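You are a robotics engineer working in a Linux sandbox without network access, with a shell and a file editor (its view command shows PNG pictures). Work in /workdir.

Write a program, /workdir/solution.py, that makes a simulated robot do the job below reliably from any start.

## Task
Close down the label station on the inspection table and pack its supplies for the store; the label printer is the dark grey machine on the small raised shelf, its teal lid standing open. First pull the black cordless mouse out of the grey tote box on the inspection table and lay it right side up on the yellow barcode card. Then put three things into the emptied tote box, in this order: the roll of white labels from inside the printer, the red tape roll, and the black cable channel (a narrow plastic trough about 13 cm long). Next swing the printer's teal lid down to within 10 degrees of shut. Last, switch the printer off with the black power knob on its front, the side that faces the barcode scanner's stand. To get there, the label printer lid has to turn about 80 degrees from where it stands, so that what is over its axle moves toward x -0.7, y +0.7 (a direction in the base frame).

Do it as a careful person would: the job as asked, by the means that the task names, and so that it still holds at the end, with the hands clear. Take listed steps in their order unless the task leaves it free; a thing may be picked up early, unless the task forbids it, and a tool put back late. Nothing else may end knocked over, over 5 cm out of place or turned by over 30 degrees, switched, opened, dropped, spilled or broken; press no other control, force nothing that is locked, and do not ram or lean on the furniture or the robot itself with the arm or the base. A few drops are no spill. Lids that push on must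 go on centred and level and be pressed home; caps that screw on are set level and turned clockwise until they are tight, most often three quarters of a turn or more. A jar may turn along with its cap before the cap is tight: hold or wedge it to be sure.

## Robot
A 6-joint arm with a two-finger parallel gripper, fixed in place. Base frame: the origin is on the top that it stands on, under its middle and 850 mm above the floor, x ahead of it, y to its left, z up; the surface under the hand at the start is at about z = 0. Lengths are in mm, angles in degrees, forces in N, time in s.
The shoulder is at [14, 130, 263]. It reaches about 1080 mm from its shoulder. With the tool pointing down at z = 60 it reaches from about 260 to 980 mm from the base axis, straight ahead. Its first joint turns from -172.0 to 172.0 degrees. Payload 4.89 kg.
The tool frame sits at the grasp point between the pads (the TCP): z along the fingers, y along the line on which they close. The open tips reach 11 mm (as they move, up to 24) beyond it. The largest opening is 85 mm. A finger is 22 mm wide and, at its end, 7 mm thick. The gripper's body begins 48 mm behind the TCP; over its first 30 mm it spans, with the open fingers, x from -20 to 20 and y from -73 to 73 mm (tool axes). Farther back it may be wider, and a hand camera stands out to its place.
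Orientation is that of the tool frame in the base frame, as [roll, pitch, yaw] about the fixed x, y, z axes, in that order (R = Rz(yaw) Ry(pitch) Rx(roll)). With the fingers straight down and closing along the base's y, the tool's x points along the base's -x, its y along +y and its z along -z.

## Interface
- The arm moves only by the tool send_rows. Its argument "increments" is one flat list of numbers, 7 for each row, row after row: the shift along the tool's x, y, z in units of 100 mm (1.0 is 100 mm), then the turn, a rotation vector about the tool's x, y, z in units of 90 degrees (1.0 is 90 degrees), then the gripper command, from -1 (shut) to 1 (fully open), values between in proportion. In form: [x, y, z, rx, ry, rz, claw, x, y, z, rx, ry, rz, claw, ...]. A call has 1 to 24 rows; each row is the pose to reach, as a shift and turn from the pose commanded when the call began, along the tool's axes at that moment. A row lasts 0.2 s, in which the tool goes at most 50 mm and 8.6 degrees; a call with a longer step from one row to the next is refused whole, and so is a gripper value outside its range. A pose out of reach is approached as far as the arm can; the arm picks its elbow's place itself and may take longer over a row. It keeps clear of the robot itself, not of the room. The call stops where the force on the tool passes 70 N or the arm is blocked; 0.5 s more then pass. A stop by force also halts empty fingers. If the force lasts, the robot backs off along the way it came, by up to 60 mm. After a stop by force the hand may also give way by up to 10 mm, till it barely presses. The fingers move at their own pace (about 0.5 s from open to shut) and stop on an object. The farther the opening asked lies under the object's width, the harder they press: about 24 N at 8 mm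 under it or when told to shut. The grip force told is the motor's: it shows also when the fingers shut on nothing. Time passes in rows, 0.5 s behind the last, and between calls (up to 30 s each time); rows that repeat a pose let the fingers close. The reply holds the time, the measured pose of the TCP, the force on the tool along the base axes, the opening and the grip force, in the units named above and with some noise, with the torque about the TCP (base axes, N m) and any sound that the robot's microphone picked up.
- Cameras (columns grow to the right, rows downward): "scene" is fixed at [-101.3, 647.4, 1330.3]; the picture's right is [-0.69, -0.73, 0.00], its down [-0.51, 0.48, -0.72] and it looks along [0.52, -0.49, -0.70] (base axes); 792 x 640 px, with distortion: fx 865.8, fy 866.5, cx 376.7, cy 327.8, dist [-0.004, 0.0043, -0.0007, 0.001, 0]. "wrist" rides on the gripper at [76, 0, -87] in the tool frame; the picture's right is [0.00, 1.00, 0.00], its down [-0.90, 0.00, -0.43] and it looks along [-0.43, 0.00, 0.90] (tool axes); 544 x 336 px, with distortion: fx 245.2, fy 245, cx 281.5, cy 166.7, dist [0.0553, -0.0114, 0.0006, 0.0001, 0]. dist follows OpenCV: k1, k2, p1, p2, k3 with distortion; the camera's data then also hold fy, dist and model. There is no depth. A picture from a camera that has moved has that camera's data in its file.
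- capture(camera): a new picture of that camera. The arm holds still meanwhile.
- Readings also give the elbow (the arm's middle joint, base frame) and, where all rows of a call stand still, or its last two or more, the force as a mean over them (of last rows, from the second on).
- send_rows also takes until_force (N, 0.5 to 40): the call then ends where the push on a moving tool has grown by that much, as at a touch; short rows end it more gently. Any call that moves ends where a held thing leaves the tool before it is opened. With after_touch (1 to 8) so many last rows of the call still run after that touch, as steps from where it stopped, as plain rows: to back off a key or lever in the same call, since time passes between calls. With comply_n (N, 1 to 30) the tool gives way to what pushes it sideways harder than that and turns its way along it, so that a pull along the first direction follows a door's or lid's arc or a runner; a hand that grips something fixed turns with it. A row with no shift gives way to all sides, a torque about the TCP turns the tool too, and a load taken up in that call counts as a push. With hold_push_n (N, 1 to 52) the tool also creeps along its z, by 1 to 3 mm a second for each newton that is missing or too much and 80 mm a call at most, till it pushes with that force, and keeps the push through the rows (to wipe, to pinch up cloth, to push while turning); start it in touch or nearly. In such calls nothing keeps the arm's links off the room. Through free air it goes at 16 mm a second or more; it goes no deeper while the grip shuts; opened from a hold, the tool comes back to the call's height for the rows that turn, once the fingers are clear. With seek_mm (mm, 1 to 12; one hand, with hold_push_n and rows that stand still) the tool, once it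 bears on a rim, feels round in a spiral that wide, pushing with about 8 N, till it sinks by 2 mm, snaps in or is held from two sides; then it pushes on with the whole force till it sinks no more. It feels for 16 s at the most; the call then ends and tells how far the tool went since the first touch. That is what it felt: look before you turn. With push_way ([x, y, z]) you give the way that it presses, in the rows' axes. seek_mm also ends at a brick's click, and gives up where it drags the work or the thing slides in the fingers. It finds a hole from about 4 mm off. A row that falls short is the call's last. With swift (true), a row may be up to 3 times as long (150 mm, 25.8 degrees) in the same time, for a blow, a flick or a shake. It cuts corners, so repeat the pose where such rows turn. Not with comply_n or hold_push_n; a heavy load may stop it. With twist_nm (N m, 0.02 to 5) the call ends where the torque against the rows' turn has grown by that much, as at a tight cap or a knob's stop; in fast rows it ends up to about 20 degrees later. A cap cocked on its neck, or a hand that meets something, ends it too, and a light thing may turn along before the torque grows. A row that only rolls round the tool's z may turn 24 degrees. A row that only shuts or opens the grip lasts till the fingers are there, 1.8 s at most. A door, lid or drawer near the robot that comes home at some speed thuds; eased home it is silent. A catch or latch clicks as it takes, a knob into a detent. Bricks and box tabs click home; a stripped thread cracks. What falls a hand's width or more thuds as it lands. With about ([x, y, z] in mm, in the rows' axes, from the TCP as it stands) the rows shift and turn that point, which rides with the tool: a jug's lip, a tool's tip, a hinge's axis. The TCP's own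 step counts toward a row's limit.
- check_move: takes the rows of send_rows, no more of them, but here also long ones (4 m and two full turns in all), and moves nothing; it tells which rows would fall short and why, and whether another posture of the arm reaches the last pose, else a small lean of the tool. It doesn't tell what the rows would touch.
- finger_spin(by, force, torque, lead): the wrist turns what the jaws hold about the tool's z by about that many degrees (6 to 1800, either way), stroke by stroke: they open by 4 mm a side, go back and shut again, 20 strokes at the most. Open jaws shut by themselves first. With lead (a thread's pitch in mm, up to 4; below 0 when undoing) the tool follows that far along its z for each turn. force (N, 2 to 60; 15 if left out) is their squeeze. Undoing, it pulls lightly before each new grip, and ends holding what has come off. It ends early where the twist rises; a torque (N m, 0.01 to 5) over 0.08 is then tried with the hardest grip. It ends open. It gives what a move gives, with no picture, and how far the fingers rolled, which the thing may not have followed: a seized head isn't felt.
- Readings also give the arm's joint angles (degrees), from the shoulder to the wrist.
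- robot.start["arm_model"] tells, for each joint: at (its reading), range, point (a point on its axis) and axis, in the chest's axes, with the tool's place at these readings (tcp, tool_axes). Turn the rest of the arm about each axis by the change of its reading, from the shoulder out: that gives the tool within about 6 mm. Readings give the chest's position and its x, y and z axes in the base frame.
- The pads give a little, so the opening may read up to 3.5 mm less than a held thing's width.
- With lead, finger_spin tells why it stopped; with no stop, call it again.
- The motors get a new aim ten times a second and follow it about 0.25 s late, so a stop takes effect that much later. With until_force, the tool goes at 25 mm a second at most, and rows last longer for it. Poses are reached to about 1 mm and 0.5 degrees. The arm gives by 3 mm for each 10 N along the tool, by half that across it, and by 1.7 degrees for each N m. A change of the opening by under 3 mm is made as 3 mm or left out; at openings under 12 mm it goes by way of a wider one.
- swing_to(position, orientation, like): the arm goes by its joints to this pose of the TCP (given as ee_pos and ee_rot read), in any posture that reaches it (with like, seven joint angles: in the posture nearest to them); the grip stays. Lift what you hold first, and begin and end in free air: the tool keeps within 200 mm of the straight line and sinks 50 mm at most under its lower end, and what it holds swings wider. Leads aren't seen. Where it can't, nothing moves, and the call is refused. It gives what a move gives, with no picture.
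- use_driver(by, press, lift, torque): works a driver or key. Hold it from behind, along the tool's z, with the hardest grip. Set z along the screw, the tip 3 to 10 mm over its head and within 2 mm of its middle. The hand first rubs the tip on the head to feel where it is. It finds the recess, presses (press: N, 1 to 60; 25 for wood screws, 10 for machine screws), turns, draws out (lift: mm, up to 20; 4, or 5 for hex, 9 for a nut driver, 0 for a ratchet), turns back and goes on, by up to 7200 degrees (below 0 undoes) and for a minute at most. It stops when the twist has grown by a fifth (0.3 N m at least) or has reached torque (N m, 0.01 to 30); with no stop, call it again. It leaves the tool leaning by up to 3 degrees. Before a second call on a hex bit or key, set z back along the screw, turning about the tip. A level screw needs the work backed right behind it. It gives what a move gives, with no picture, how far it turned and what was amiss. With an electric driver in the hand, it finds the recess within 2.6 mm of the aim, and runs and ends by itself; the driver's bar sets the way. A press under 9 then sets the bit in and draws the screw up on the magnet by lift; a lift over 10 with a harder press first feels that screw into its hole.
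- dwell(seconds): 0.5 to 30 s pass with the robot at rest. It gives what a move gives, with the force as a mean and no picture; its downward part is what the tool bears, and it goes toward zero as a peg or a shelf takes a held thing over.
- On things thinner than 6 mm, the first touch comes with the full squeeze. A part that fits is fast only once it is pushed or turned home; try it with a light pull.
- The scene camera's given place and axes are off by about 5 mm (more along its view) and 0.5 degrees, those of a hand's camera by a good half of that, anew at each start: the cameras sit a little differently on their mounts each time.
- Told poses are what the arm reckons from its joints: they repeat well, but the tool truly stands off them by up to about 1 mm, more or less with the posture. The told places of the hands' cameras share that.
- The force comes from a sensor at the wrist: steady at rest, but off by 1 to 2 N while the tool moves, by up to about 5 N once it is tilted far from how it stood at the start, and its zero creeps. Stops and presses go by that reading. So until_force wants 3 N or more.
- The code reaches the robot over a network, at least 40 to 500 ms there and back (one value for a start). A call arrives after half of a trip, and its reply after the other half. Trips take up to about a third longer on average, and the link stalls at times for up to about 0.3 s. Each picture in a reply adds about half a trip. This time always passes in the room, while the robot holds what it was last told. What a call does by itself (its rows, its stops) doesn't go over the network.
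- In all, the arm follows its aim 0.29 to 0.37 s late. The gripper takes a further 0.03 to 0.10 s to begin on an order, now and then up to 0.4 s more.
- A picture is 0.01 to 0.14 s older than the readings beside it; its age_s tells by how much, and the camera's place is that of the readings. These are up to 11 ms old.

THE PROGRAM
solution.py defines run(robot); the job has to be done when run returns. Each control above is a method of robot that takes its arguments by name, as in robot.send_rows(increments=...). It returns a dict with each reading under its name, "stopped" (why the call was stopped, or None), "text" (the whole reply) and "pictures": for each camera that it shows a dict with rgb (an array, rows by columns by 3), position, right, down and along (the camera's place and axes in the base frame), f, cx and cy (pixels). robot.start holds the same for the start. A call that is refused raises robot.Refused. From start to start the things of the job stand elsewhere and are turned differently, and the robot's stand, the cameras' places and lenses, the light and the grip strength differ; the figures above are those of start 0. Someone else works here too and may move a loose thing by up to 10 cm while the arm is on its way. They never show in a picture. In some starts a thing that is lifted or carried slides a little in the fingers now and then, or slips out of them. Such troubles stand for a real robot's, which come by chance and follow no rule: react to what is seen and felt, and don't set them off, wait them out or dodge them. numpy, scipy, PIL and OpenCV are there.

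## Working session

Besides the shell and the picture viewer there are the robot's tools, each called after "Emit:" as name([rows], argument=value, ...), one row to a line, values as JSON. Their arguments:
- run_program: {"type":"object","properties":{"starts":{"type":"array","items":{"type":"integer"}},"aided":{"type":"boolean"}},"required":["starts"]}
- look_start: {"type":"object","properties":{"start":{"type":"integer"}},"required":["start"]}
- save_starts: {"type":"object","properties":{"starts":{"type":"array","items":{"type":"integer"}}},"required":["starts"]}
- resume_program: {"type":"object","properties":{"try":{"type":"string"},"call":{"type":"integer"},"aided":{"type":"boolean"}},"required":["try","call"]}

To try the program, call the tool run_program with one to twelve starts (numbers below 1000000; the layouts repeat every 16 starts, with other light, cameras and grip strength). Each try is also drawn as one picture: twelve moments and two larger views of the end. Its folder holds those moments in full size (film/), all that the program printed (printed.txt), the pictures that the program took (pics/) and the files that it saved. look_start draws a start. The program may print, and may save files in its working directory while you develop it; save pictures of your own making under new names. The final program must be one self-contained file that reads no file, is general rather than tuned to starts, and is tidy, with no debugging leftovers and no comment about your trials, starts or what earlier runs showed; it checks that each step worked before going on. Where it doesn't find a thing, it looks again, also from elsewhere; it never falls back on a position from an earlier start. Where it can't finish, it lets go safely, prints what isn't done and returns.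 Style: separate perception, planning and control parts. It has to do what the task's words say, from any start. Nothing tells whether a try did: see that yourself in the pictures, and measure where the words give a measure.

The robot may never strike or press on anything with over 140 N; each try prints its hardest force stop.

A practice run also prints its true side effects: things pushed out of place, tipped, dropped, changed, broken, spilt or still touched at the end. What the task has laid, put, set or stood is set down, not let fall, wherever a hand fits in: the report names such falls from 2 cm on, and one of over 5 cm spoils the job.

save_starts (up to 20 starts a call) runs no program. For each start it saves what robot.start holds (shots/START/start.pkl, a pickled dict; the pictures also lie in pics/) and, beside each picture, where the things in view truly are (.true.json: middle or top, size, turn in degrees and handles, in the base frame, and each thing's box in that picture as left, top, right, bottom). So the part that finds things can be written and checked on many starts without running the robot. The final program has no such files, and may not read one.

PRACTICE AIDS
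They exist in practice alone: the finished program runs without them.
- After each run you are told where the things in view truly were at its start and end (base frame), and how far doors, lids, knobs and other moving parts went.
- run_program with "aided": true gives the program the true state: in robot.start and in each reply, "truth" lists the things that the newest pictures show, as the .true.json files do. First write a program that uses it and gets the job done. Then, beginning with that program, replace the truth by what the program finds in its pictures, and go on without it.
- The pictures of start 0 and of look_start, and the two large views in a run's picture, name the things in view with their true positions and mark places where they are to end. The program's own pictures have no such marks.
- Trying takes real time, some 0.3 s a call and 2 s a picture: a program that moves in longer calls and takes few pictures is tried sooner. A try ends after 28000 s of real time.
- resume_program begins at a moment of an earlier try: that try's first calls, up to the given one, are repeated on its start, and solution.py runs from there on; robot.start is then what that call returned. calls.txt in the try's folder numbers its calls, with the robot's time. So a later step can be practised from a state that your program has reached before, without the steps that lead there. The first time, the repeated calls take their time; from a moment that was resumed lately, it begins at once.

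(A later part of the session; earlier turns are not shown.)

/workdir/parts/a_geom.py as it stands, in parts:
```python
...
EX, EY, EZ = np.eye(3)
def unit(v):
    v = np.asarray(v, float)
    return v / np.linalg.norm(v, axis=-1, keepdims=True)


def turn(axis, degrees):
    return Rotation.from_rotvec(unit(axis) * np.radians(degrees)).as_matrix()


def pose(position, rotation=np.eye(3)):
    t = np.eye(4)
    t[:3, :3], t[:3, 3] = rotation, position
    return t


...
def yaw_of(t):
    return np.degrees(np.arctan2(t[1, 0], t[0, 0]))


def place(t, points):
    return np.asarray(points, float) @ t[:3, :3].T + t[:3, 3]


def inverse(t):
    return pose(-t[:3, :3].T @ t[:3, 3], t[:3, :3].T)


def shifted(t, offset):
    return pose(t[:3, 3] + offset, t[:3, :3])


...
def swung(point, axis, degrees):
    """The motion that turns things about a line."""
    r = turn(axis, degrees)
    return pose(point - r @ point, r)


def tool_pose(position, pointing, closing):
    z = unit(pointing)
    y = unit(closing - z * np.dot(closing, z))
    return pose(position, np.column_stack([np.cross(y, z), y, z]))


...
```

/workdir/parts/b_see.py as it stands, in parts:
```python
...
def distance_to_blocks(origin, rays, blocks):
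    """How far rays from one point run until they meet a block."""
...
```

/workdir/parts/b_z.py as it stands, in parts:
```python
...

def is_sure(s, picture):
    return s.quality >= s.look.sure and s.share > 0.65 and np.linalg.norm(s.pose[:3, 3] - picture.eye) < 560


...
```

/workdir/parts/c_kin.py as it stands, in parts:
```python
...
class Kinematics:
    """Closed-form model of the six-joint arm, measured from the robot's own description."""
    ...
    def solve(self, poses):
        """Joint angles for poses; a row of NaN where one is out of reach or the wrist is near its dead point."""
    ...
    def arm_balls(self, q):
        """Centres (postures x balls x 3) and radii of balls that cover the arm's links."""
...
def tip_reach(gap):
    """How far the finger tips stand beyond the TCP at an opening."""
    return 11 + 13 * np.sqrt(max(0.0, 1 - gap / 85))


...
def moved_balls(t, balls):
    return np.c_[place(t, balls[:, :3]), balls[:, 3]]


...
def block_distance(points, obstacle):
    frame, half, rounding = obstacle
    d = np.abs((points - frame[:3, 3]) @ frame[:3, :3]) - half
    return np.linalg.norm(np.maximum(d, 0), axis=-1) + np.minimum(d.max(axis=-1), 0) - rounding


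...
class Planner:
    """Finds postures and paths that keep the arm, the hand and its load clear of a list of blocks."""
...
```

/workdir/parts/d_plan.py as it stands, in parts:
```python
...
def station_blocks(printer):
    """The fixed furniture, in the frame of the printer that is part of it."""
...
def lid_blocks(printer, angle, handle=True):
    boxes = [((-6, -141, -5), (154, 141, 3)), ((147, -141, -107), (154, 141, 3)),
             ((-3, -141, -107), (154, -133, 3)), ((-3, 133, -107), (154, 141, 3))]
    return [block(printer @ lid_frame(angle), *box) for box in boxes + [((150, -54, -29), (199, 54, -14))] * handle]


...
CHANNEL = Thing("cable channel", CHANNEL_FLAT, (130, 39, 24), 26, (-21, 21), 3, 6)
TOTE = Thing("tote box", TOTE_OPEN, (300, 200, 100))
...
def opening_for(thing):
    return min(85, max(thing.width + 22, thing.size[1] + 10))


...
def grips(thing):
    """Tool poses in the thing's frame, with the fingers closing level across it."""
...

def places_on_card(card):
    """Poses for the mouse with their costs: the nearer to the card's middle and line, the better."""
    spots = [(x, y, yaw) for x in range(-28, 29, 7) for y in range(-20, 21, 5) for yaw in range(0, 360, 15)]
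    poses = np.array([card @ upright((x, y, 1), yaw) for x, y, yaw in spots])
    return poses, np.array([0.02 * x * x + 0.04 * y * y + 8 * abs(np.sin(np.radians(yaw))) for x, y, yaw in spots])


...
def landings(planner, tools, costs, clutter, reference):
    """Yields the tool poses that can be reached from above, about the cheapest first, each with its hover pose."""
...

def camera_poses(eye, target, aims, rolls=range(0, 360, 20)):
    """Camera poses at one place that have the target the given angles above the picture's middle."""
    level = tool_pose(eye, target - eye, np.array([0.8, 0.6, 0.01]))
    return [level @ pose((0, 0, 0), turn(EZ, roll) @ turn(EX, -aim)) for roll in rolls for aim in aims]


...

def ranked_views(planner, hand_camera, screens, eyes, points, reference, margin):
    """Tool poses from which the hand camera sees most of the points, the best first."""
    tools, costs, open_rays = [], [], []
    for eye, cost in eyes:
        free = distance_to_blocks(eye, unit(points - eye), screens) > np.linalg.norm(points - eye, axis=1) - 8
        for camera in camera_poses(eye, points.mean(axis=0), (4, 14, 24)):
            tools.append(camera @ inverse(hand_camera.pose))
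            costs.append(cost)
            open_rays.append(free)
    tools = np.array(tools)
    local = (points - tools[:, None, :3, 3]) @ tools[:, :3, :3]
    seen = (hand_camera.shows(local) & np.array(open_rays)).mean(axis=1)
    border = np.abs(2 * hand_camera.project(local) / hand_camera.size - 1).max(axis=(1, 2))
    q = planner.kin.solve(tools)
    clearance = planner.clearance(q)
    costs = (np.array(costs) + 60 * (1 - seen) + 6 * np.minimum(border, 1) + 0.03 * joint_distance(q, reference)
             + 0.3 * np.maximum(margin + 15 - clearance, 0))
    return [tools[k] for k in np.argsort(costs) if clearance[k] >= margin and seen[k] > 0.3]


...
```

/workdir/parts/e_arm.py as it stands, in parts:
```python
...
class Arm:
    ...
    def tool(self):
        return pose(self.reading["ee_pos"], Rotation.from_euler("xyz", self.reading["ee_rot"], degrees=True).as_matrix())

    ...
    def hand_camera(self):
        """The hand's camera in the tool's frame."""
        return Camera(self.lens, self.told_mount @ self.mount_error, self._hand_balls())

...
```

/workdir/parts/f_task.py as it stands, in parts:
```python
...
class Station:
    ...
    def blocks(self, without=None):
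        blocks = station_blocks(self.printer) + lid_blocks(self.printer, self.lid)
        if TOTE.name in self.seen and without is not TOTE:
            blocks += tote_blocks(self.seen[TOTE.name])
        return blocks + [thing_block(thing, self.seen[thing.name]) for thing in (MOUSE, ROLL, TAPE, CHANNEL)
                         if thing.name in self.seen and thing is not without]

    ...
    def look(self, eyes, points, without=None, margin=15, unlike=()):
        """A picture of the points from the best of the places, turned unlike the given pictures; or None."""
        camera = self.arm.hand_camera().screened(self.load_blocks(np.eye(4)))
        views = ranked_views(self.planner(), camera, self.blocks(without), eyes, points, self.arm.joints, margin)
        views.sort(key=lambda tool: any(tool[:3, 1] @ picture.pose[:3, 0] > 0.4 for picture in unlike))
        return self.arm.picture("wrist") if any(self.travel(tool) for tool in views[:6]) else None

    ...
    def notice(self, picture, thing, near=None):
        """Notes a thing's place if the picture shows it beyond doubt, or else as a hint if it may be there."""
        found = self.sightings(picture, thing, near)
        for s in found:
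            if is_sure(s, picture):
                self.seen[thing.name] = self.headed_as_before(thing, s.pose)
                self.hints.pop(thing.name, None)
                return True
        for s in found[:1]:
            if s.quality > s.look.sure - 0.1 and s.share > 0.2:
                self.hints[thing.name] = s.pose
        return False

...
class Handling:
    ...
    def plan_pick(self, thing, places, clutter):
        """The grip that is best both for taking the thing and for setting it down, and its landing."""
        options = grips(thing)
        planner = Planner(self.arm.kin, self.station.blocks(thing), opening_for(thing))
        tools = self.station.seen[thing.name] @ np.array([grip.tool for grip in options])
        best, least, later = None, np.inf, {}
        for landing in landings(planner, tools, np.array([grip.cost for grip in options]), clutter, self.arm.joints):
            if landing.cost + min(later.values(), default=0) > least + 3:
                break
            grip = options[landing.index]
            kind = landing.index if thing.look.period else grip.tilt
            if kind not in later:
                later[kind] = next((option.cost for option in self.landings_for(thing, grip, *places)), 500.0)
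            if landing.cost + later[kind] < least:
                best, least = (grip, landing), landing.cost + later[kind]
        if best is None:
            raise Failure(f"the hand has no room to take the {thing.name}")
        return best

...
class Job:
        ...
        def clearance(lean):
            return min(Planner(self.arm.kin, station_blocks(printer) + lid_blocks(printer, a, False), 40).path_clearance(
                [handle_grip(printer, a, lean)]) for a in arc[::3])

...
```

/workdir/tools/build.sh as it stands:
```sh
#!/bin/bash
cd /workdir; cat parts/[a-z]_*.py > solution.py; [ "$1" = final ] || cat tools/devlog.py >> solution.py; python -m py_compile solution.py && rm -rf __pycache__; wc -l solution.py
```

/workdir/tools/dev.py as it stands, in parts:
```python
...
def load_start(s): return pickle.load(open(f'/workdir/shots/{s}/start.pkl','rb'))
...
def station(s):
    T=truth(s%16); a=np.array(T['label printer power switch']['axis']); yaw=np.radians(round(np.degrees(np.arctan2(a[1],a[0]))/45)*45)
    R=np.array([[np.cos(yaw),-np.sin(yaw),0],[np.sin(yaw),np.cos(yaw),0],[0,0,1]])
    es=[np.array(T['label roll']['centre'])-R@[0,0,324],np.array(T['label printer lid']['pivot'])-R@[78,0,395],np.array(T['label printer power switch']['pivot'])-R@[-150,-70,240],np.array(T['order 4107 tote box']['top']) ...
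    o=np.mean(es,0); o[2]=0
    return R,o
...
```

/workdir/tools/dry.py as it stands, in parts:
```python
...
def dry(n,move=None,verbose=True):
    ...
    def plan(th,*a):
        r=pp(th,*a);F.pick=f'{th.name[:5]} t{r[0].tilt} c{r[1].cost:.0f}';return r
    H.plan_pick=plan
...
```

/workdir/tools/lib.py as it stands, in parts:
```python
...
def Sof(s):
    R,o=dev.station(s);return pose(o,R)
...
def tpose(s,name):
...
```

View /workdir/start0/pics/000_scene.png

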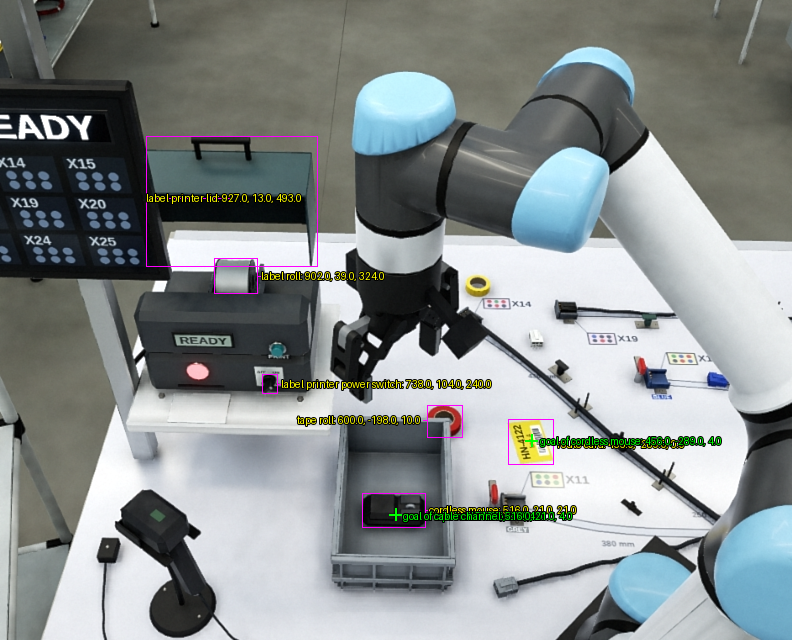

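```bash
cd /workdir; cat > tools/why.py <<'E'
import sys;sys.path.insert(0,'/workdir/tools')
from lib import *
def why(kin,blocks,gap,T,S,load=np.zeros((0,4))):
    q=kin.solve(T)
    if np.isnan(q).any(): return 'noIK'
    P=Planner(kin,blocks,gap,load);c=P.clearance(q,True)[0]
    a,r=kin.arm_balls(q);B=np.vstack([np.c_[a[0],r],moved_balls(T,P.hand)])
    D=np.array([block_distance(B[:,:3],b)-B[:,3] for b in blocks]);i,j=np.unravel_index(D.argmin(),D.shape)
    return f'c={c:.0f} blk{i}@{place(inverse(S),blocks[i][0][:3,3]).round()} ball{j} d={D.min():.0f} q={q[0].round()}'
if __name__=='__main__':
  for n in map(int,sys.argv[1:]):
    S=Sof(n);st=dev.load_start(n);kin=Kinematics(st);C=tpose(n,'cable channel');e=inverse(S)@C
    print(n,e[:2,3].round(),round(yaw_of(e)),'robot',place(inverse(S),kin.origin).round())
    bl=station_blocks(S)+lid_blocks(S,85)
    for g in grips(CHANNEL):
        w=why(kin,bl,49,C@g.tool,S)
        if w!='noIK' and float(w[2:].split()[0])>-25: print(' ',round(yaw_of(g.tool)),g.tilt,g.tool[0,3].round(),w)
E
python tools/why.py 0 8 13
```

```text
0 [ 138. -123.] -14 robot [-568. -623.  263.]
  180 0 21.0 c=-18 blk6@[-36.   0. 246.] ball26 d=-18 q=[-20.  71.  40. 110.  90.  39.]
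  180 10 -19.0 c=-15 blk6@[-36.   0. 246.] ball26 d=-15 q=[-20.  70.  39. 101.  84.  39.]
  180 10 23.0 c=6 blk6@[-36.   0. 246.] ball24 d=6 q=[-21.  78.  24.  93.  84.  37.]
  180 20 -16.0 c=-5 blk5@[-40.   4. 168.] ball38 d=-5 q=[-21.  79.  21.  83.  78.  36.]
  0 0 21.0 c=-18 blk6@[-36.   0. 246.] ball26 d=-18 q=[ -20.   71.   40.  110.   90. -141.]
  0 -10 -19.0 c=-15 blk6@[-36.   0. 246.] ball26 d=-15 q=[ -20.   70.   39.  101.   84. -141.]
  0 -10 23.0 c=6 blk6@[-36.   0. 246.] ball24 d=6 q=[ -21.   78.   24.   93.   84. -143.]
  0 -20 -16.0 c=6 blk6@[-36.   0. 246.] ball24 d=6 q=[ -21.   79.   21.   83.   78. -144.]
8 [ 144. -151.] -136 robot [-517. -573.  263.]
  180 0 -21.0 c=-13 blk6@[-36.   0. 246.] ball26 d=-13 q=[-22.  59.  64. 123.  90. 159.]
  180 0 21.0 c=-1 blk6@[-36.   0. 246.] ball27 d=-1 q=[-23.  54.  74. 128.  90. 158.]
  180 10 -19.0 c=0 blk6@[-36.   0. 246.] ball27 d=0 q=[-23.  56.  74. 139.  86. 158.]
  180 10 23.0 c=-18 blk4@[-72.  -5. 190.] ball32 d=-18 q=[-24.  52.  84. 144.  86. 157.]
  180 -10 19.0 c=-13 blk6@[-36.   0. 246.] ball26 d=-13 q=[-22.  59.  63. 112.  94. 160.]
  180 20 -16.0 c=-16 blk4@[-72.  -5. 190.] ball31 d=-16 q=[-24.  54.  83. 156.  82. 158.]
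  180 20 26.0 c=-11 blk4@[-72.  -5. 190.] ball33 d=-11 q=[-26.  51.  91. 160.  82. 157.]
  180 -20 -26.0 c=-6 blk6@[-36.   0. 246.] ball24 d=-6 q=[-20.  73.  31.  85.  96. 162.]
  180 32 -14.0 c=-14 blk4@[-72.  -5. 190.] ball32 d=-14 q=[-26.  55.  90. 175.  77. 158.]
  180 32 28.0 c=14 blk4@[-72.  -5. 190.] ball33 d=14 q=[-28.  52.  98. 179.  76. 157.]
  180 -32 14.0 c=8 blk6@[-36.   0. 246.] ball24 d=8 q=[-20.  78.  22.  70. 100. 164.]
  180 45 -11.0 c=10 blk4@[-72.  -5. 190.] ball32 d=16 q=[-28.  59.  94. 195.  71. 160.]
  180 45 31.0 c=10 blk4@[-72.  -5. 190.] ball38 d=19 q=[-30.  57. 102. 200.  70. 159.]
  180 58 -9.0 c=-12 blk4@[-72.  -5. 190.] ball38 d=31 q=[-29.  66.  95. 215.  66. 164.]
  180 58 33.0 c=-12 blk4@[-72.  -5. 190.] ball38 d=21 q=[-31.  64. 102. 220.  65. 163.]
  0 0 -21.0 c=-13 blk6@[-36.   0. 246.] ball26 d=-13 q=[-22.  59.  64. 123.  90. -21.]
  0 0 21.0 c=-1 blk6@[-36.   0. 246.] ball27 d=-1 q=[-23.  54.  74. 128.  90. -22.]
  0 10 19.0 c=-13 blk6@[-36.   0. 246.] ball26 d=-13 q=[-22.  59.  63. 112.  94. -20.]
  0 -10 -19.0 c=0 blk6@[-36.   0. 246.] ball27 d=0 q=[-23.  56.  74. 139.  86. -22.]
  0 -10 23.0 c=-18 blk4@[-72.  -5. 190.] ball32 d=-18 q=[-24.  52.  84. 144.  86. -23.]
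  0 20 -26.0 c=-6 blk6@[-36.   0. 246.] ball24 d=-6 q=[-20.  73.  31.  85.  96. -18.]
  0 -20 -16.0 c=-16 blk4@[-72.  -5. 190.] ball31 d=-16 q=[-24.  54.  83. 156.  82. -22.]
  0 -20 26.0 c=-11 blk4@[-72.  -5. 190.] ball33 d=-11 q=[-26.  51.  91. 160.  82. -23.]
  0 32 14.0 c=8 blk6@[-36.   0. 246.] ball24 d=8 q=[-20.  78.  22.  70. 100. -16.]
  0 -32 -14.0 c=-14 blk4@[-72.  -5. 190.] ball32 d=-14 q=[-26.  55.  90. 175.  77. -22.]
  0 -32 28.0 c=14 blk4@[-72.  -5. 190.] ball33 d=14 q=[-28.  52.  98. 179.  76. -23.]
  0 -45 -11.0 c=-5 blk4@[-72.  -5. 190.] ball32 d=16 q=[-28.  59.  94. 195.  71. -20.]
  0 -45 31.0 c=-5 blk5@[-40.   3. 168.] ball42 d=32 q=[-30.  57. 102. 200.  70. -21.]
13 [ 172. -136.] -124 robot [-568. -522.  263.]
  180 0 21.0 c=-5 blk6@[-36.   0. 246.] ball26 d=-5 q=[-28.  61.  61. 121.  90. 141.]
  180 10 -19.0 c=-4 blk6@[-36.   0. 246.] ball26 d=-4 q=[-28.  62.  61. 131.  84. 142.]
  180 10 23.0 c=15 blk4@[-72.  -5. 190.] ball32 d=15 q=[-30.  57.  71. 136.  84. 140.]
  180 20 -16.0 c=3 blk4@[-72.  -5. 190.] ball26 d=3 q=[-30.  60.  70. 145.  77. 141.]
  180 20 26.0 c=7 blk4@[-72.  -5. 190.] ball32 d=7 q=[-32.  56.  79. 149.  77. 139.]
  180 -20 16.0 c=-24 blk6@[-36.   0. 246.] ball24 d=-24 q=[-24.  74.  31.  88. 101. 147.]
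  180 32 -14.0 c=8 blk4@[-72.  -5. 190.] ball31 d=8 q=[-32.  59.  78. 162.  69. 141.]
  180 32 28.0 c=15 blk4@[-72.  -5. 190.] ball32 d=19 q=[-35.  56.  86. 165.  68. 139.]
  180 45 -11.0 c=10 blk4@[-72.  -5. 190.] ball32 d=22 q=[-35.  62.  82. 180.  60. 144.]
  180 45 31.0 c=10 blk4@[-72.  -5. 190.] ball33 d=46 q=[-37.  59.  90. 183.  58. 141.]
  180 58 -9.0 c=-4 blk4@[-72.  -5. 190.] ball32 d=54 q=[-37.  68.  82. 198.  51. 150.]
  180 58 33.0 c=-4 blk4@[-72.  -5. 190.] ball38 d=40 q=[-40.  66.  90. 201.  49. 147.]
  0 0 21.0 c=-5 blk6@[-36.   0. 246.] ball26 d=-5 q=[-28.  61.  61. 121.  90. -39.]
  0 -10 -19.0 c=-4 blk6@[-36.   0. 246.] ball26 d=-4 q=[-28.  62.  61. 131.  84. -38.]
  0 -10 23.0 c=15 blk4@[-72.  -5. 190.] ball32 d=15 q=[-30.  57.  71. 136.  84. -40.]
  0 20 16.0 c=-24 blk6@[-36.   0. 246.] ball24 d=-24 q=[-24.  74.  31.  88. 101. -33.]
  0 -20 -16.0 c=3 blk4@[-72.  -5. 190.] ball26 d=3 q=[-30.  60.  70. 145.  77. -39.]
  0 -20 26.0 c=7 blk4@[-72.  -5. 190.] ball32 d=7 q=[-32.  56.  79. 149.  77. -41.]
  0 -32 -14.0 c=8 blk4@[-72.  -5. 190.] ball31 d=8 q=[-32.  59.  78. 162.  69. -39.]
  0 -32 28.0 c=15 blk4@[-72.  -5. 190.] ball32 d=19 q=[-35.  56.  86. 165.  68. -41.]
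  0 -45 -11.0 c=-5 blk4@[-72.  -5. 190.] ball32 d=22 q=[-35.  62.  82. 180.  60. -36.]
  0 -45 31.0 c=-5 blk4@[-72.  -5. 190.] ball42 d=45 q=[-37.  59.  90. 183.  58. -39.]
```

```bash
cd /workdir; python - <<'E'
import re
def sub(f,a,b,c=1):
    s=open(f).read(); assert s.count(a)>=1,(f,a); open(f,'w').write(s.replace(a,b) if c==0 else s.replace(a,b,c))
d='parts/d_plan.py'; t='parts/f_task.py'
sub(d,'''def places_on_card(card):''','''def leant(thing, grip, lean):
    """A grip tipped sideways, for the wrist to pass an obstacle. The thing rolls square to the pads as they shut."""
    pivot = grip.tool[:3, 3] + (tip_reach(thing.width) - 5) * grip.tool[:3, 2]
    rolled = swung(pivot, np.cross(grip.tool[:3, 1], EZ), lean) @ grip.tool
    return shifted(rolled, thing.width / 2 * abs(np.sin(np.radians(lean))) * EZ)


def places_on_card(card):''')
sub(d,'''def camera_poses(eye, target, aims, rolls=range(0, 360, 20)):
    """Camera poses at one place that have the target the given angles above the picture's middle."""
    level = tool_pose(eye, target - eye, np.array([0.8, 0.6, 0.01]))
    return [level @ pose((0, 0, 0), turn(EZ, roll) @ turn(EX, -aim)) for roll in rolls for aim in aims]
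''','''def camera_turns(sides):
    """Turns of a camera that put what it faced above the middle of its picture, and to the given sides."""
    return np.array([pose((0, 0, 0), turn(EZ, roll) @ turn(EY, side) @ turn(EX, -up))
                     for roll in range(0, 360, 20) for up in (4, 14, 24) for side in sides])
''')
sub(d,'''def ranked_views(planner, hand_camera, screens, eyes, points, reference, margin):''','''def ranked_views(planner, hand_camera, screens, eyes, points, reference, margin, sides):''')
sub(d,'''    tools, costs, open_rays = [], [], []
    for eye, cost in eyes:
        free = distance_to_blocks(eye, unit(points - eye), screens) > np.linalg.norm(points - eye, axis=1) - 8
        for camera in camera_poses(eye, points.mean(axis=0), (4, 14, 24)):
            tools.append(camera @ inverse(hand_camera.pose))
            costs.append(cost)
            open_rays.append(free)
    tools = np.array(tools)
''','''    turns, tools, costs, open_rays = camera_turns(sides) @ inverse(hand_camera.pose), [], [], []
    for eye, cost in eyes:
        free = distance_to_blocks(eye, unit(points - eye), screens) > np.linalg.norm(points - eye, axis=1) - 8
        tools += list(tool_pose(eye, points.mean(axis=0) - eye, np.array([0.8, 0.6, 0.01])) @ turns)
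        costs += [cost] * len(turns)
        open_rays += [free] * len(turns)
    tools = np.array(tools)
''')
sub(t,'''        views = ranked_views(self.planner(), camera, self.blocks(without), eyes, points, self.arm.joints, margin)
''','''        sides = (-32, 0, 32) if self.load else (0,)
        views = ranked_views(self.planner(), camera, self.blocks(without), eyes, points, self.arm.joints, margin, sides)
''')
sub(t,'''            if is_sure(s, picture):''','''            if is_sure(s, picture, 0.45 if self.load and thing is TOTE else 0.65):''')
sub('parts/b_z.py','''def is_sure(s, picture):
    return s.quality >= s.look.sure and s.share > 0.65 and''','''def is_sure(s, picture, least_share):
    return s.quality >= s.look.sure and s.share > least_share and''')
sub(t,'''        options = grips(thing)
        planner = Planner(self.arm.kin, self.station.blocks(thing), opening_for(thing))
        tools = self.station.seen[thing.name] @ np.array([grip.tool for grip in options])
        best, least, later = None, np.inf, {}
        for landing in landings(planner, tools, np.array([grip.cost for grip in options]), clutter, self.arm.joints):
            if landing.cost + min(later.values(), default=0) > least + 3:
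                break
            grip = options[landing.index]
            kind = landing.index if thing.look.period else grip.tilt
''','''        options = [(k, grip, lean) for k, grip in enumerate(grips(thing)) for lean in (0, 4, -4, 8, -8)]
        planner = Planner(self.arm.kin, self.station.blocks(thing), opening_for(thing))
        tools = self.station.seen[thing.name] @ np.array([leant(thing, grip, lean) for _, grip, lean in options])
        costs = np.array([grip.cost + 0.025 * thing.width * abs(lean) for _, grip, lean in options])
        best, least, later = None, np.inf, {}
        for landing in landings(planner, tools, costs, clutter, self.arm.joints):
            if landing.cost + min(later.values(), default=0) > least + 3:
                break
            number, grip, _ = options[landing.index]
            kind = number if thing.look.period else grip.tilt
''')
sub('tools/dry.py',"F.pick=f'{th.name[:5]} t{r[0].tilt} c{r[1].cost:.0f}'","F.pick=f'{th.name[:5]} t{r[0].tilt} l{np.degrees(np.arcsin(r[1].tool[2,1])):.0f} c{r[1].cost:.0f}'")
E
export OMP_NUM_THREADS=1; (timeout 560 python tools/dry.py 0 13 2 3 4 5 6 7 > /tmp/d1.txt 2>&1 &  timeout 560 python tools/dry.py 8 1 9 10 11 12 14 15 > /tmp/d2.txt 2>&1; wait); cat /tmp/d1.txt /tmp/d2.txt
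```

```text
0 mouse t10 l0 c2>(0,-0,180)c19 | roll>(84,0,-0)c19 | red t t10 l0 c1>(-84,-10,90)c14 | cable t-10 l-4 c9>(-12,10,90)c7 [24, 14, 5, 15, 12, 10, 13, 28] 134 361 34s
13 mouse t10 l0 c2>(0,-0,-180)c19 | roll>(84,0,-0)c19 | red t t-20 l0 c4>(-84,10,60)c15 | cable t0 l-8 c12>(0,0,60)c9 [23, 14, 5, 15, 11, 10, 13, 25] 135 356 49s
2 mouse t10 l0 c2>(7,-10,135)c7 | roll>(84,0,0)c19 | red t t20 l0 c3>(-78,-10,90)c14 | cable t10 l0 c7>(6,-10,120)c7 [27, 7, 5, 14, 9, 10, 13, 29] 128 317 56s
3 mouse t10 l0 c2>(-0,0,0)c19 | roll>(84,0,-0)c19 | red t t-20 l0 c4>(-78,-30,90)c12 | cable t10 l0 c7>(-30,30,-30)c10 [31, 14, 5, 12, 14, 10, 13, 28] 134 344 45s
4 mouse t10 l0 c2>(-0,0,180)c19 | roll>(84,0,-0)c19 | red t t10 l0 c2>(-84,-10,90)c14 | cable t0 l0 c5>(0,-0,120)c8 [22, 14, 5, 14, 14, 10, 13, 25] 129 329 45s
5 mouse t10 l0 c2>(-0,-0,180)c19 | roll>(84,0,-0)c19 | red t t10 l0 c1>(-84,10,30)c14 | cable t-10 l0 c7>(-12,10,-90)c7 [30, 14, 5, 15, 11, 10, 13, 26] 133 345 46s
6 mouse t10 l0 c2>(0,5,-0)c14 | roll>(84,0,-0)c19 | red t t-20 l0 c4>(-84,10,60)c15 | cable t-10 l0 c7>(-6,-10,-120)c10 [28, 14, 5, 15, 10, 10, 13, 24] 132 343 31s
7 mouse t10 l0 c2>(0,-0,-0)c19 | roll>(84,0,0)c19 | red t t10 l0 c1>(-84,10,30)c14 | cable t-10 l0 c7>(-12,10,90)c7 [18, 14, 5, 14, 11, 10, 13, 38] 130 332 54s
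8 mouse t10 l0 c2>(7,-5,30)c9 | roll>(84,0,-0)c19 | red t t10 l0 c1>(-84,-10,90)c14 | cable t0 l8 c12>(0,-0,120)c8 [25, 9, 5, 14, 11, 10, 13, 27] 133 347 42s
1 mouse t10 l0 c2>(-0,0,-180)c19 | roll>(84,0,0)c19 | red t t10 l0 c1>(-84,-10,0)c14 | cable t10 l0 c8>(6,-10,120)c8 [31, 14, 5, 15, 9, 10, 13, 36] 132 335 48s
9 mouse t10 l0 c2>(14,-5,165)c9 | roll>(84,0,0)c19 | red t t10 l0 c1>(-72,0,90)c15 | cable t10 l0 c7>(12,-10,-60)c4 [32, 9, 5, 15, 9, 10, 13, 29] 127 314 58s
10 mouse t10 l0 c2>(-0,-0,180)c19 | roll>(84,0,-0)c19 | red t t10 l0 c1>(-84,10,60)c14 | cable t0 l0 c5>(0,-0,60)c9 [31, 14, 5, 15, 14, 10, 13, 28] 129 325 58s
11 mouse t10 l0 c2>(21,-15,180)c9 | roll>(84,0,0)c19 | red t t10 l0 c2>(-84,10,-0)c14 | cable t0 l0 c5>(0,-0,60)c8 [26, 11, 5, 14, 14, 10, 13, 37] 131 330 52s
12 mouse t10 l0 c2>(-0,-0,0)c19 | roll>(84,0,-0)c19 | red t t-10 l0 c1>(-84,10,180)c15 | cable t0 l0 c5>(0,0,60)c8 [22, 14, 5, 15, 14, 10, 13, 25] 134 357 50s
14 mouse t10 l0 c2>(-0,0,0)c19 | roll>(84,0,-0)c19 | red t t-20 l0 c4>(-84,10,60)c15 | cable t0 l0 c5>(0,-0,60)c9 [24, 14, 5, 15, 14, 10, 13, 27] 136 355 52s
15 mouse t10 l0 c2>(-0,0,-180)c19 | roll>(84,0,-0)c19 | red t t10 l0 c1>(-84,-10,90)c14 | cable t0 l0 c5>(-0,0,120)c8 [22, 14, 5, 14, 14, 10, 13, 24] 132 333 50s
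```

```bash
cd /workdir; tools/build.sh
```

```text
1583 solution.py
```

Emit:
run_program(starts=[32,33])

```text
start 32: the program ran to its end; ended at 218 s after 74 calls; force stops 0; side effects: none; picture: runs/007_start32/film.png
truly, at the start (base frame, mm): cordless mouse middle [516.0, 21.0, 21.0], turned 135.0 degrees; route card middle [456.0, -289.0, 0.0], turned -36.0 degrees; label roll middle [902.0, 39.0, 324.0], turned -135.0 degrees; order 4107 tote box top [516.0, 21.0, 4.0], turned 135.0 degrees; tape roll middle [600.0, -198.0, 10.0], turned 146.0 degrees; cable channel middle [912.0, -146.0, 12.0], turned -59.0 degrees; label printer lid middle [927.0, 13.0, 493.0], turned to 85.0 degrees (shut 0.0, open 85.0); label printer power switch middle [738.0, 104.0, 240.0], turned to 90.0 degrees (shut 0.0, open 90.0)
truly, at the end (base frame, mm): cordless mouse middle [457.0, -289.0, 18.0], turned 54.0 degrees; route card middle [456.0, -289.0, 0.0], turned -36.0 degrees; label roll middle [884.0, 63.0, 325.0], turned -137.0 degrees; order 4107 tote box top [516.0, 21.0, 4.0], turned 135.0 degrees; tape roll middle [600.0, -198.0, 10.0], turned 146.0 degrees; cable channel middle [912.0, -146.0, 12.0], turned -59.0 degrees; label printer lid middle [927.0, 13.0, 493.0], turned to 85.0 degrees (shut 0.0, open 85.0); label printer power switch middle [738.0, 104.0, 240.0], turned to 90.0 degrees (shut 0.0, open 90.0); label printer print button middle [727.0, 86.0, 315.0], slid to -0.0 (shut 0.0, open 5.0); tote box middle [516.0, 21.0, 50.0], turned 135.0 degrees; barcode scanner middle [617.0, 394.0, 194.0], turned -170.0 degrees; grey holder clamp middle [409.0, -123.0, 41.0], turned to 0.0 degrees (shut 0.0, open 90.0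); harness connector middle [284.0, -16.0, 11.0], turned 62.0 degrees
truly, parts that move: label printer lid turns from 0 (shut) to 85 (open) degrees: 85 at the start, 85 to 85 on the way, 85 at the end; label printer power switch turns from 0 (shut) to 90 (open) degrees: 90 at the start, 90 to 90 on the way, 90 at the end; label printer print button slides from 0 (shut) to 5 (open) mm: -0 at the start, -0 to -0 on the way, -0 at the end; grey holder clamp turns from 0 (shut) to 90 (open) degrees: 0 at the start, 0 to 0 on the way, 0 at the end; blue holder clamp turns from 0 (shut) to 90 (open) degrees: 0 at the start, 0 to 0 on the way, 0 at the end; scanner trigger slides from 0 (shut) to 5 (open) mm: -0 at the start, -0 to -0 on the way, -0 at the end
Stopped, as the label roll was not found. Not done: put the label roll into the tote; put the red tape into the tote; put the cable channel into the tote; shut the printer's lid; switch the printer off.
calls 74 wall 528 cpu 41

start 33: the program ran to its end; ended at 507 s after 177 calls; force stops 0; side effects: none; picture: runs/007_start33/film.png
truly, at the start (base frame, mm): cordless mouse middle [300.0, 330.0, 21.0], turned 180.0 degrees; route card middle [404.0, 6.0, 0.0], turned -108.0 degrees; label roll middle [560.0, 615.0, 324.0], turned -90.0 degrees; order 4107 tote box top [300.0, 330.0, 4.0], turned 180.0 degrees; tape roll middle [596.0, 212.0, 10.0], turned -55.0 degrees; cable channel middle [674.0, 374.0, 12.0], turned 119.0 degrees; label printer lid middle [597.0, 615.0, 493.0], turned to 85.0 degrees (shut 0.0, open 85.0); label printer power switch middle [398.0, 545.0, 240.0], turned to 90.0 degrees (shut 0.0, open 90.0)
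truly, at the end (base frame, mm): cordless mouse middle [404.0, 6.0, 18.0], turned 162.0 degrees; route card middle [404.0, 6.0, 0.0], turned -108.0 degrees; label roll middle [379.0, 334.0, 43.0], turned 91.0 degrees; order 4107 tote box top [300.0, 330.0, 4.0], turned 180.0 degrees; tape roll middle [216.0, 319.0, 14.0], turned -54.0 degrees; cable channel middle [303.0, 325.0, 16.0], turned -56.0 degrees; label printer lid middle [537.0, 615.0, 362.0], turned to -0.0 degrees (shut 0.0, open 85.0); label printer power switch middle [398.0, 545.0, 240.0], turned to 0.0 degrees (shut 0.0, open 90.0); label printer print button middle [403.0, 525.0, 315.0], slid to -0.0 (shut 0.0, open 5.0); tote box middle [300.0, 330.0, 50.0], turned 180.0 degrees; barcode scanner middle [108.0, 664.0, 194.0], turned -125.0 degrees; grey holder clamp middle [326.0, 152.0, 41.0], turned to 0.0 degrees (shut 0.0, open 90.0); harness connector middle [162.0, 140.0, 11.0], turned 107.0 degrees
truly, parts that move: label printer lid turns from 0 (shut) to 85 (open) degrees: 85 at the start, -0 to 85 on the way, -0 at the end; label printer power switch turns from 0 (shut) to 90 (open) degrees: 90 at the start, 0 to 90 on the way, 0 at the end; label printer print button slides from 0 (shut) to 5 (open) mm: -0 at the start, -0 to -0 on the way, -0 at the end; grey holder clamp turns from 0 (shut) to 90 (open) degrees: 0 at the start, 0 to 0 on the way, 0 at the end; blue holder clamp turns from 0 (shut) to 90 (open) degrees: 0 at the start, 0 to 0 on the way, 0 at the end
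The label station is closed down.
calls 177 wall 1214 cpu 92
```

```bash
cd /workdir; cut -c1-230 runs/007_start32/log.txt | sed -n 18,110p
```

```text
[7] refit_printer base [904.99, 39.18] -44.85 mount [-0.3 -4.9  7. ] [-0.59  0.08  0.16] 0.0s
[8] _send t=23 n=22  (-242.7,-54.4,351.4|174,t53) err=1.1 F=[-2.2, 0.7, -2.6] gap=85.2   0.0s
[9] picture wrist eye (-349.3,-80.7,340.4|106,t78) 0.0s
[9] refit_printer base [904.11, 38.75] -45.05 mount [-0.7 -3.8  6.1] [-0.42  0.14  0.19] 0.0s
[10] _send t=28 n=22  (-288.5,-246.7,317.2|-58,t22) err=0.5 F=[0.1, -1.3, -0.2] gap=85.2   0.0s
[11] picture wrist eye (-266.1,-281.8,420.0|-148,t4) 0.0s
[11] sightings tote box (-261.7,-287.0,0.0|0,t0)0.91/1.0 (-256.9,-284.7,0.0|5,t0)0.77/1.0 (-259.0,-296.2,0.0|176,t0)0.71/1.0 0.6s
[11] sightings barcode card  0.0s
[11] sightings red tape roll (-50.1,-381.4,0.0|17,t0)1.00/0.7 (-49.5,-383.5,0.0|-88,t0)1.00/0.7 (-50.0,-381.5,0.0|1,t0)1.00/0.7 0.0s
[11] sightings cable channel (132.0,-126.0,0.0|166,t0)0.90/0.5 (132.9,-126.2,0.0|166,t0)0.87/0.5 (-277.1,-217.9,4.0|136,t0)0.39/0.7 0.3s
[11] sightings mouse (-262.0,-286.7,4.0|90,t0)1.00/1.0 (-261.7,-342.3,4.0|90,t0)0.66/0.7 (-262.2,-245.9,4.0|90,t0)0.59/0.8 0.3s
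[12] _send t=33 n=11  (-80.0,-503.1,227.2|-98,t22) err=0.6 F=[0.0, -0.6, 0.7] gap=85.2   0.0s
[13] picture wrist eye (-85.5,-545.1,330.0|172,t4) 0.0s
[13] sightings barcode card (-84.1,-549.3,0.0|9,t0)1.00/1.0 (-82.6,-535.9,0.0|166,t0)0.51/1.0 (-89.5,-536.6,0.0|32,t0)0.50/1.0 0.2s
[13] sightings cable channel (-58.1,-687.7,0.0|43,t0)0.84/0.8 (214.8,-468.9,0.0|36,t0)0.65/1.0 (256.2,-439.1,0.0|36,t0)0.60/0.8 0.1s
[14] _send t=35 n=3  (-80.0,-502.9,227.2|-98,t22) err=0.1 F=[-0.1, -0.6, 0.4] gap=81.9   0.0s
[14] plan_pick mouse tilt 10 cost 2.4 (-262.0,-284.9,27.7|-90,t10) 1.5s
[15] _send t=39 n=10  (-262.6,-285.2,161.5|-90,t10) err=1.4 F=[0.5, -0.3, -0.1] gap=81.9   0.0s
[16] picture wrist eye (-261.9,-347.3,253.7|-180,t16) 0.0s
[16] still_there tote box True q=(0.91, np.float64(0.75), array([1.8, 0.1])) 0.0s
[16] sightings mouse (-261.7,-287.3,4.0|90,t0)1.00/1.0 (-261.7,-338.1,4.0|90,t0)0.62/0.8 (-261.9,-241.3,4.0|90,t0)0.59/0.8 0.3s
[16] clutter 0 0.0s
[16] plan_pick mouse tilt 10 cost 1.7 (-261.7,-285.5,27.7|-90,t10) 1.5s
[17] _send t=42 n=3  (-261.2,-284.5,162.5|-90,t10) err=1.1 F=[-0.1, -1.0, 0.7] gap=81.9   0.0s
[18] _send t=49 n=24 {'until_force': 8} (-262.5,-285.2,28.0|-90,t10) err=0.9 F=[-0.2, 0.1, 0.1] gap=81.9   0.0s
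[19] _send t=50 n=3  (-262.5,-285.2,28.3|-90,t10) err=0.3 F=[0.1, -1.1, 0.6] gap=60.0   0.0s
[20] _send t=53 n=8  (-261.7,-285.7,61.5|-90,t10) err=0.2 F=[-0.1, -0.8, -1.4] gap=60.0   0.0s
[21] _send t=55 n=8  (-262.0,-285.7,162.4|-90,t10) err=0.5 F=[0.1, -0.8, 0.1] gap=60.0   0.0s
[22] _send t=59 n=13  (-99.7,-476.2,246.4|-78,t2) err=1.4 F=[-0.8, -0.6, -0.7] gap=60.0   0.0s
[23] picture wrist eye (-83.9,-549.2,328.7|-168,t24) 0.0s
[23] sightings barcode card (-84.0,-548.0,0.0|9,t0)1.00/1.0 (-87.9,-524.0,0.0|9,t0)0.82/0.6 (-64.7,-563.1,0.0|99,t0)0.32/0.7 0.2s
[23] clutter 0 0.0s
[24] _send t=66 n=24  (-81.7,-543.8,164.9|-165,t10) err=1.0 F=[0.0, 0.2, -0.2] gap=60.0   0.0s
[25] _send t=67 n=4  (-82.8,-547.0,159.8|-171,t10) err=0.9 F=[0.3, 0.0, -0.3] gap=60.0   0.0s
[26] picture wrist eye (-144.1,-558.2,251.8|99,t16) 0.0s
[26] still_there barcode card True q=(0.0, np.float64(0.0), array([0., 0.])) 0.0s
[27] _send t=73 n=22 {'until_force': 8} (-82.0,-548.0,38.6|-171,t10) err=0.5 F=[0.4, -0.5, -0.3] gap=60.0   0.0s
[28] _send t=76 n=22 {'until_force': 5} (-81.8,-548.0,25.7|-171,t10) err=29.0 F=[-0.3, 0.0, 0.7] gap=60.0 stopped in row 9: the force on the tool changed by as much as was asked; the commanded pose now lies on the row's line, as f
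[29] _send t=77 n=3  (-81.8,-547.9,25.6|-171,t10) err=0.2 F=[0.2, 0.6, 1.2] gap=72.4   0.0s
[30] _send t=80 n=9  (-83.3,-548.0,65.3|-171,t10) err=1.0 F=[1.1, -0.2, -0.1] gap=72.4   0.0s
[31] _send t=81 n=6  (-81.9,-548.7,159.7|-170,t10) err=1.0 F=[0.2, 0.2, 0.3] gap=72.4   0.0s
[31] set_down True 0.5s
[32] _send t=85 n=14  (-78.9,-505.5,227.9|-98,t22) err=0.8 F=[0.3, -1.3, 0.5] gap=72.4   0.0s
[33] picture wrist eye (-85.0,-546.3,331.2|172,t4) 0.0s
[33] sightings mouse (-83.7,-548.7,0.0|9,t0)1.00/1.0 (-71.1,-546.6,0.0|9,t0)0.45/1.0 (-99.6,-551.3,0.0|9,t0)0.44/1.0 0.1s
[33] sightings barcode card  0.0s
[34] _send t=87 n=3  (-78.9,-505.5,227.8|-98,t22) err=0.1 F=[0.5, -1.1, 1.0] gap=82.5   0.0s
[35] _send t=92 n=24  (-199.4,-91.3,481.7|-1,t68) err=2.2 F=[-1.2, 0.5, -2.6] gap=82.5   0.0s
[36] _send t=98 n=23  (-57.9,1.4,409.1|-0,t62) err=1.4 F=[-2.8, -1.3, -1.5] gap=82.5   0.0s
[37] picture wrist eye (-92.5,-4.6,514.6|-86,t36) 0.0s
[37] sighting roll (-14.6,2.5,285.5|2,t0) 0.27/1.0 0.0s
[38] _send t=102 n=20  (-200.4,-89.5,480.9|0,t67) err=1.1 F=[-1.2, 0.1, -2.2] gap=82.5   0.0s
[39] picture scene eye (-882.9,-25.7,954.2|-107,t53) 0.0s
[39] sightings label roll (-362.5,-871.7,0.0|58,t0)1.00/0.4 (-353.8,-884.0,0.0|-2,t0)0.82/0.5 (-325.1,-779.7,0.0|91,t0)0.47/0.7 3.9s
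[40] _send t=112 n=24  (-230.2,-805.4,213.9|-99,t33) err=2.0 F=[1.6, -1.0, 2.3] gap=82.5   0.0s
[41] _send t=114 n=4  (-283.5,-833.4,211.9|-106,t38) err=0.8 F=[1.6, 0.0, 0.9] gap=82.5   0.0s
[42] picture wrist eye (-259.8,-871.7,313.5|151,t22) 0.0s
[42] sightings label roll (-349.2,-757.5,0.0|102,t0)0.40/1.0 (-283.2,-715.2,0.0|22,t0)0.40/0.6 (-267.4,-804.5,0.0|120,t0)0.29/0.8 0.9s
[43] _send t=121 n=24  (134.2,-379.5,217.9|102,t14) err=1.2 F=[-1.1, 0.2, -0.7] gap=82.5   0.0s
[44] _send t=123 n=6  (144.7,-271.7,227.0|82,t22) err=0.1 F=[-0.9, 0.6, -0.8] gap=82.5   0.0s
[45] picture wrist eye (149.5,-230.3,329.9|-8,t4) 0.0s
[45] sightings label roll (-90.5,-166.7,0.0|4,t0)0.31/0.8 (146.7,-84.3,0.0|168,t0)0.31/0.6 (-104.4,-150.6,0.0|69,t0)0.35/0.5 1.7s
[46] _send t=129 n=19  (-18.5,-498.2,226.9|-178,t22) err=0.7 F=[0.7, -0.1, 0.3] gap=82.5   0.0s
[47] picture wrist eye (-60.7,-500.4,329.9|92,t4) 0.0s
[47] sightings label roll (121.7,-601.2,0.0|131,t0)0.56/0.4 (131.1,-593.1,0.0|130,t0)0.34/0.5 (16.0,-562.7,0.0|132,t0)0.18/0.8 1.5s
[48] _send t=133 n=8  (153.0,-571.5,226.8|-138,t22) err=1.1 F=[0.9, 0.5, 0.2] gap=82.5   0.0s
[49] picture wrist eye (121.8,-600.6,329.6|132,t4) 0.0s
[49] sightings label roll (-44.3,-622.8,0.0|147,t0)0.43/0.7 (-24.5,-619.8,0.0|132,t0)0.41/0.8 (31.6,-578.7,0.0|119,t0)0.27/1.0 1.7s
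[50] _send t=139 n=15  (14.6,-245.0,227.4|142,t22) err=1.2 F=[0.5, 0.3, -0.9] gap=82.5   0.0s
[51] picture wrist eye (-18.7,-219.4,330.3|52,t4) 0.0s
[51] sightings label roll (-68.4,-433.2,0.0|114,t0)0.38/0.7 (-101.5,-424.2,0.0|63,t0)0.24/0.9 (-48.6,-425.2,0.0|98,t0)0.30/0.5 1.0s
[52] _send t=144 n=14  (270.8,-168.3,227.2|62,t22) err=0.8 F=[-1.0, 0.5, -1.5] gap=82.5   0.0s
[53] picture wrist eye (289.5,-131.8,330.5|-28,t4) 0.0s
[53] sightings label roll (164.4,-78.8,0.0|150,t0)0.25/1.0 (152.5,-78.4,0.0|99,t0)0.23/1.0 (54.9,-132.8,0.0|28,t0)0.26/0.5 1.6s
[54] _send t=149 n=12  (242.3,-514.9,227.2|122,t22) err=0.8 F=[-0.4, 1.2, -0.9] gap=82.5   0.0s
[55] picture wrist eye (219.2,-480.3,329.8|32,t4) 0.0s
[55] sightings label roll (149.4,-585.5,0.0|40,t0)0.36/0.8 (-19.8,-610.9,0.0|60,t0)0.24/0.7 (47.9,-568.3,0.0|24,t0)0.23/1.0 2.0s
[56] _send t=155 n=15  (-217.6,-599.3,228.2|-178,t22) err=1.8 F=[0.9, 0.9, 0.5] gap=82.5   0.0s
[57] picture wrist eye (-259.1,-601.3,331.2|92,t4) 0.0s
[57] sightings label roll (-257.6,-760.9,0.0|132,t0)0.40/1.0 (-199.5,-452.5,0.0|70,t0)0.28/0.7 (-401.2,-807.7,0.0|43,t0)0.32/0.6 1.5s
[58] _send t=161 n=15  (4.8,-719.0,227.3|-98,t22) err=1.0 F=[0.5, 0.2, 0.0] gap=82.5   0.0s
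[59] picture wrist eye (-0.9,-760.8,330.1|172,t4) 0.0s
[59] sightings label roll (-62.6,-650.0,0.0|126,t0)0.45/0.8 (125.9,-621.8,0.0|130,t0)0.70/0.4 (-217.8,-781.2,0.0|39,t0)0.37/1.0 1.8s
[60] _send t=169 n=24  (-389.4,-101.2,398.0|-2,t22) err=1.0 F=[-1.5, -0.9, -1.0] gap=82.5   0.0s
[61] _send t=171 n=7  (-372.3,-93.4,227.0|2,t22) err=1.3 F=[-0.2, -0.4, -0.3] gap=82.5   0.0s
[62] picture wrist eye (-330.3,-91.9,329.8|-88,t4) 0.0s
[62] sightings label roll (-250.8,-290.2,4.0|89,t0)0.25/1.0 (-293.2,-290.4,4.0|91,t0)0.23/1.0 (-384.4,113.8,0.0|115,t0)0.20/0.6 1.5s
[63] _send t=176 n=15  (-488.7,-239.7,226.9|-78,t22) err=1.0 F=[0.6, -0.8, 0.7] gap=82.5   0.0s
[64] picture wrist eye (-480.2,-280.3,329.6|-168,t4) 0.0s
[64] sightings label roll (-229.4,-295.4,4.0|88,t0)0.22/0.9 (-599.2,-177.4,0.0|147,t0)0.25/0.7 (-581.6,-150.0,0.0|153,t0)0.20/0.9 1.4s
[65] _send t=182 n=18  (-90.6,-215.6,189.8|-89,t45) err=1.5 F=[-0.2, 1.7, -1.0] gap=82.5   0.0s
[66] picture wrist eye (-89.4,-326.2,192.6|-180,t70) 0.0s
[66] sightings label roll (-585.4,145.8,0.0|48,t0)0.85/0.5 (-79.4,78.4,0.0|94,t0)0.28/1.0 (-482.7,34.6,0.0|44,t0)0.40/0.4 1.8s
```

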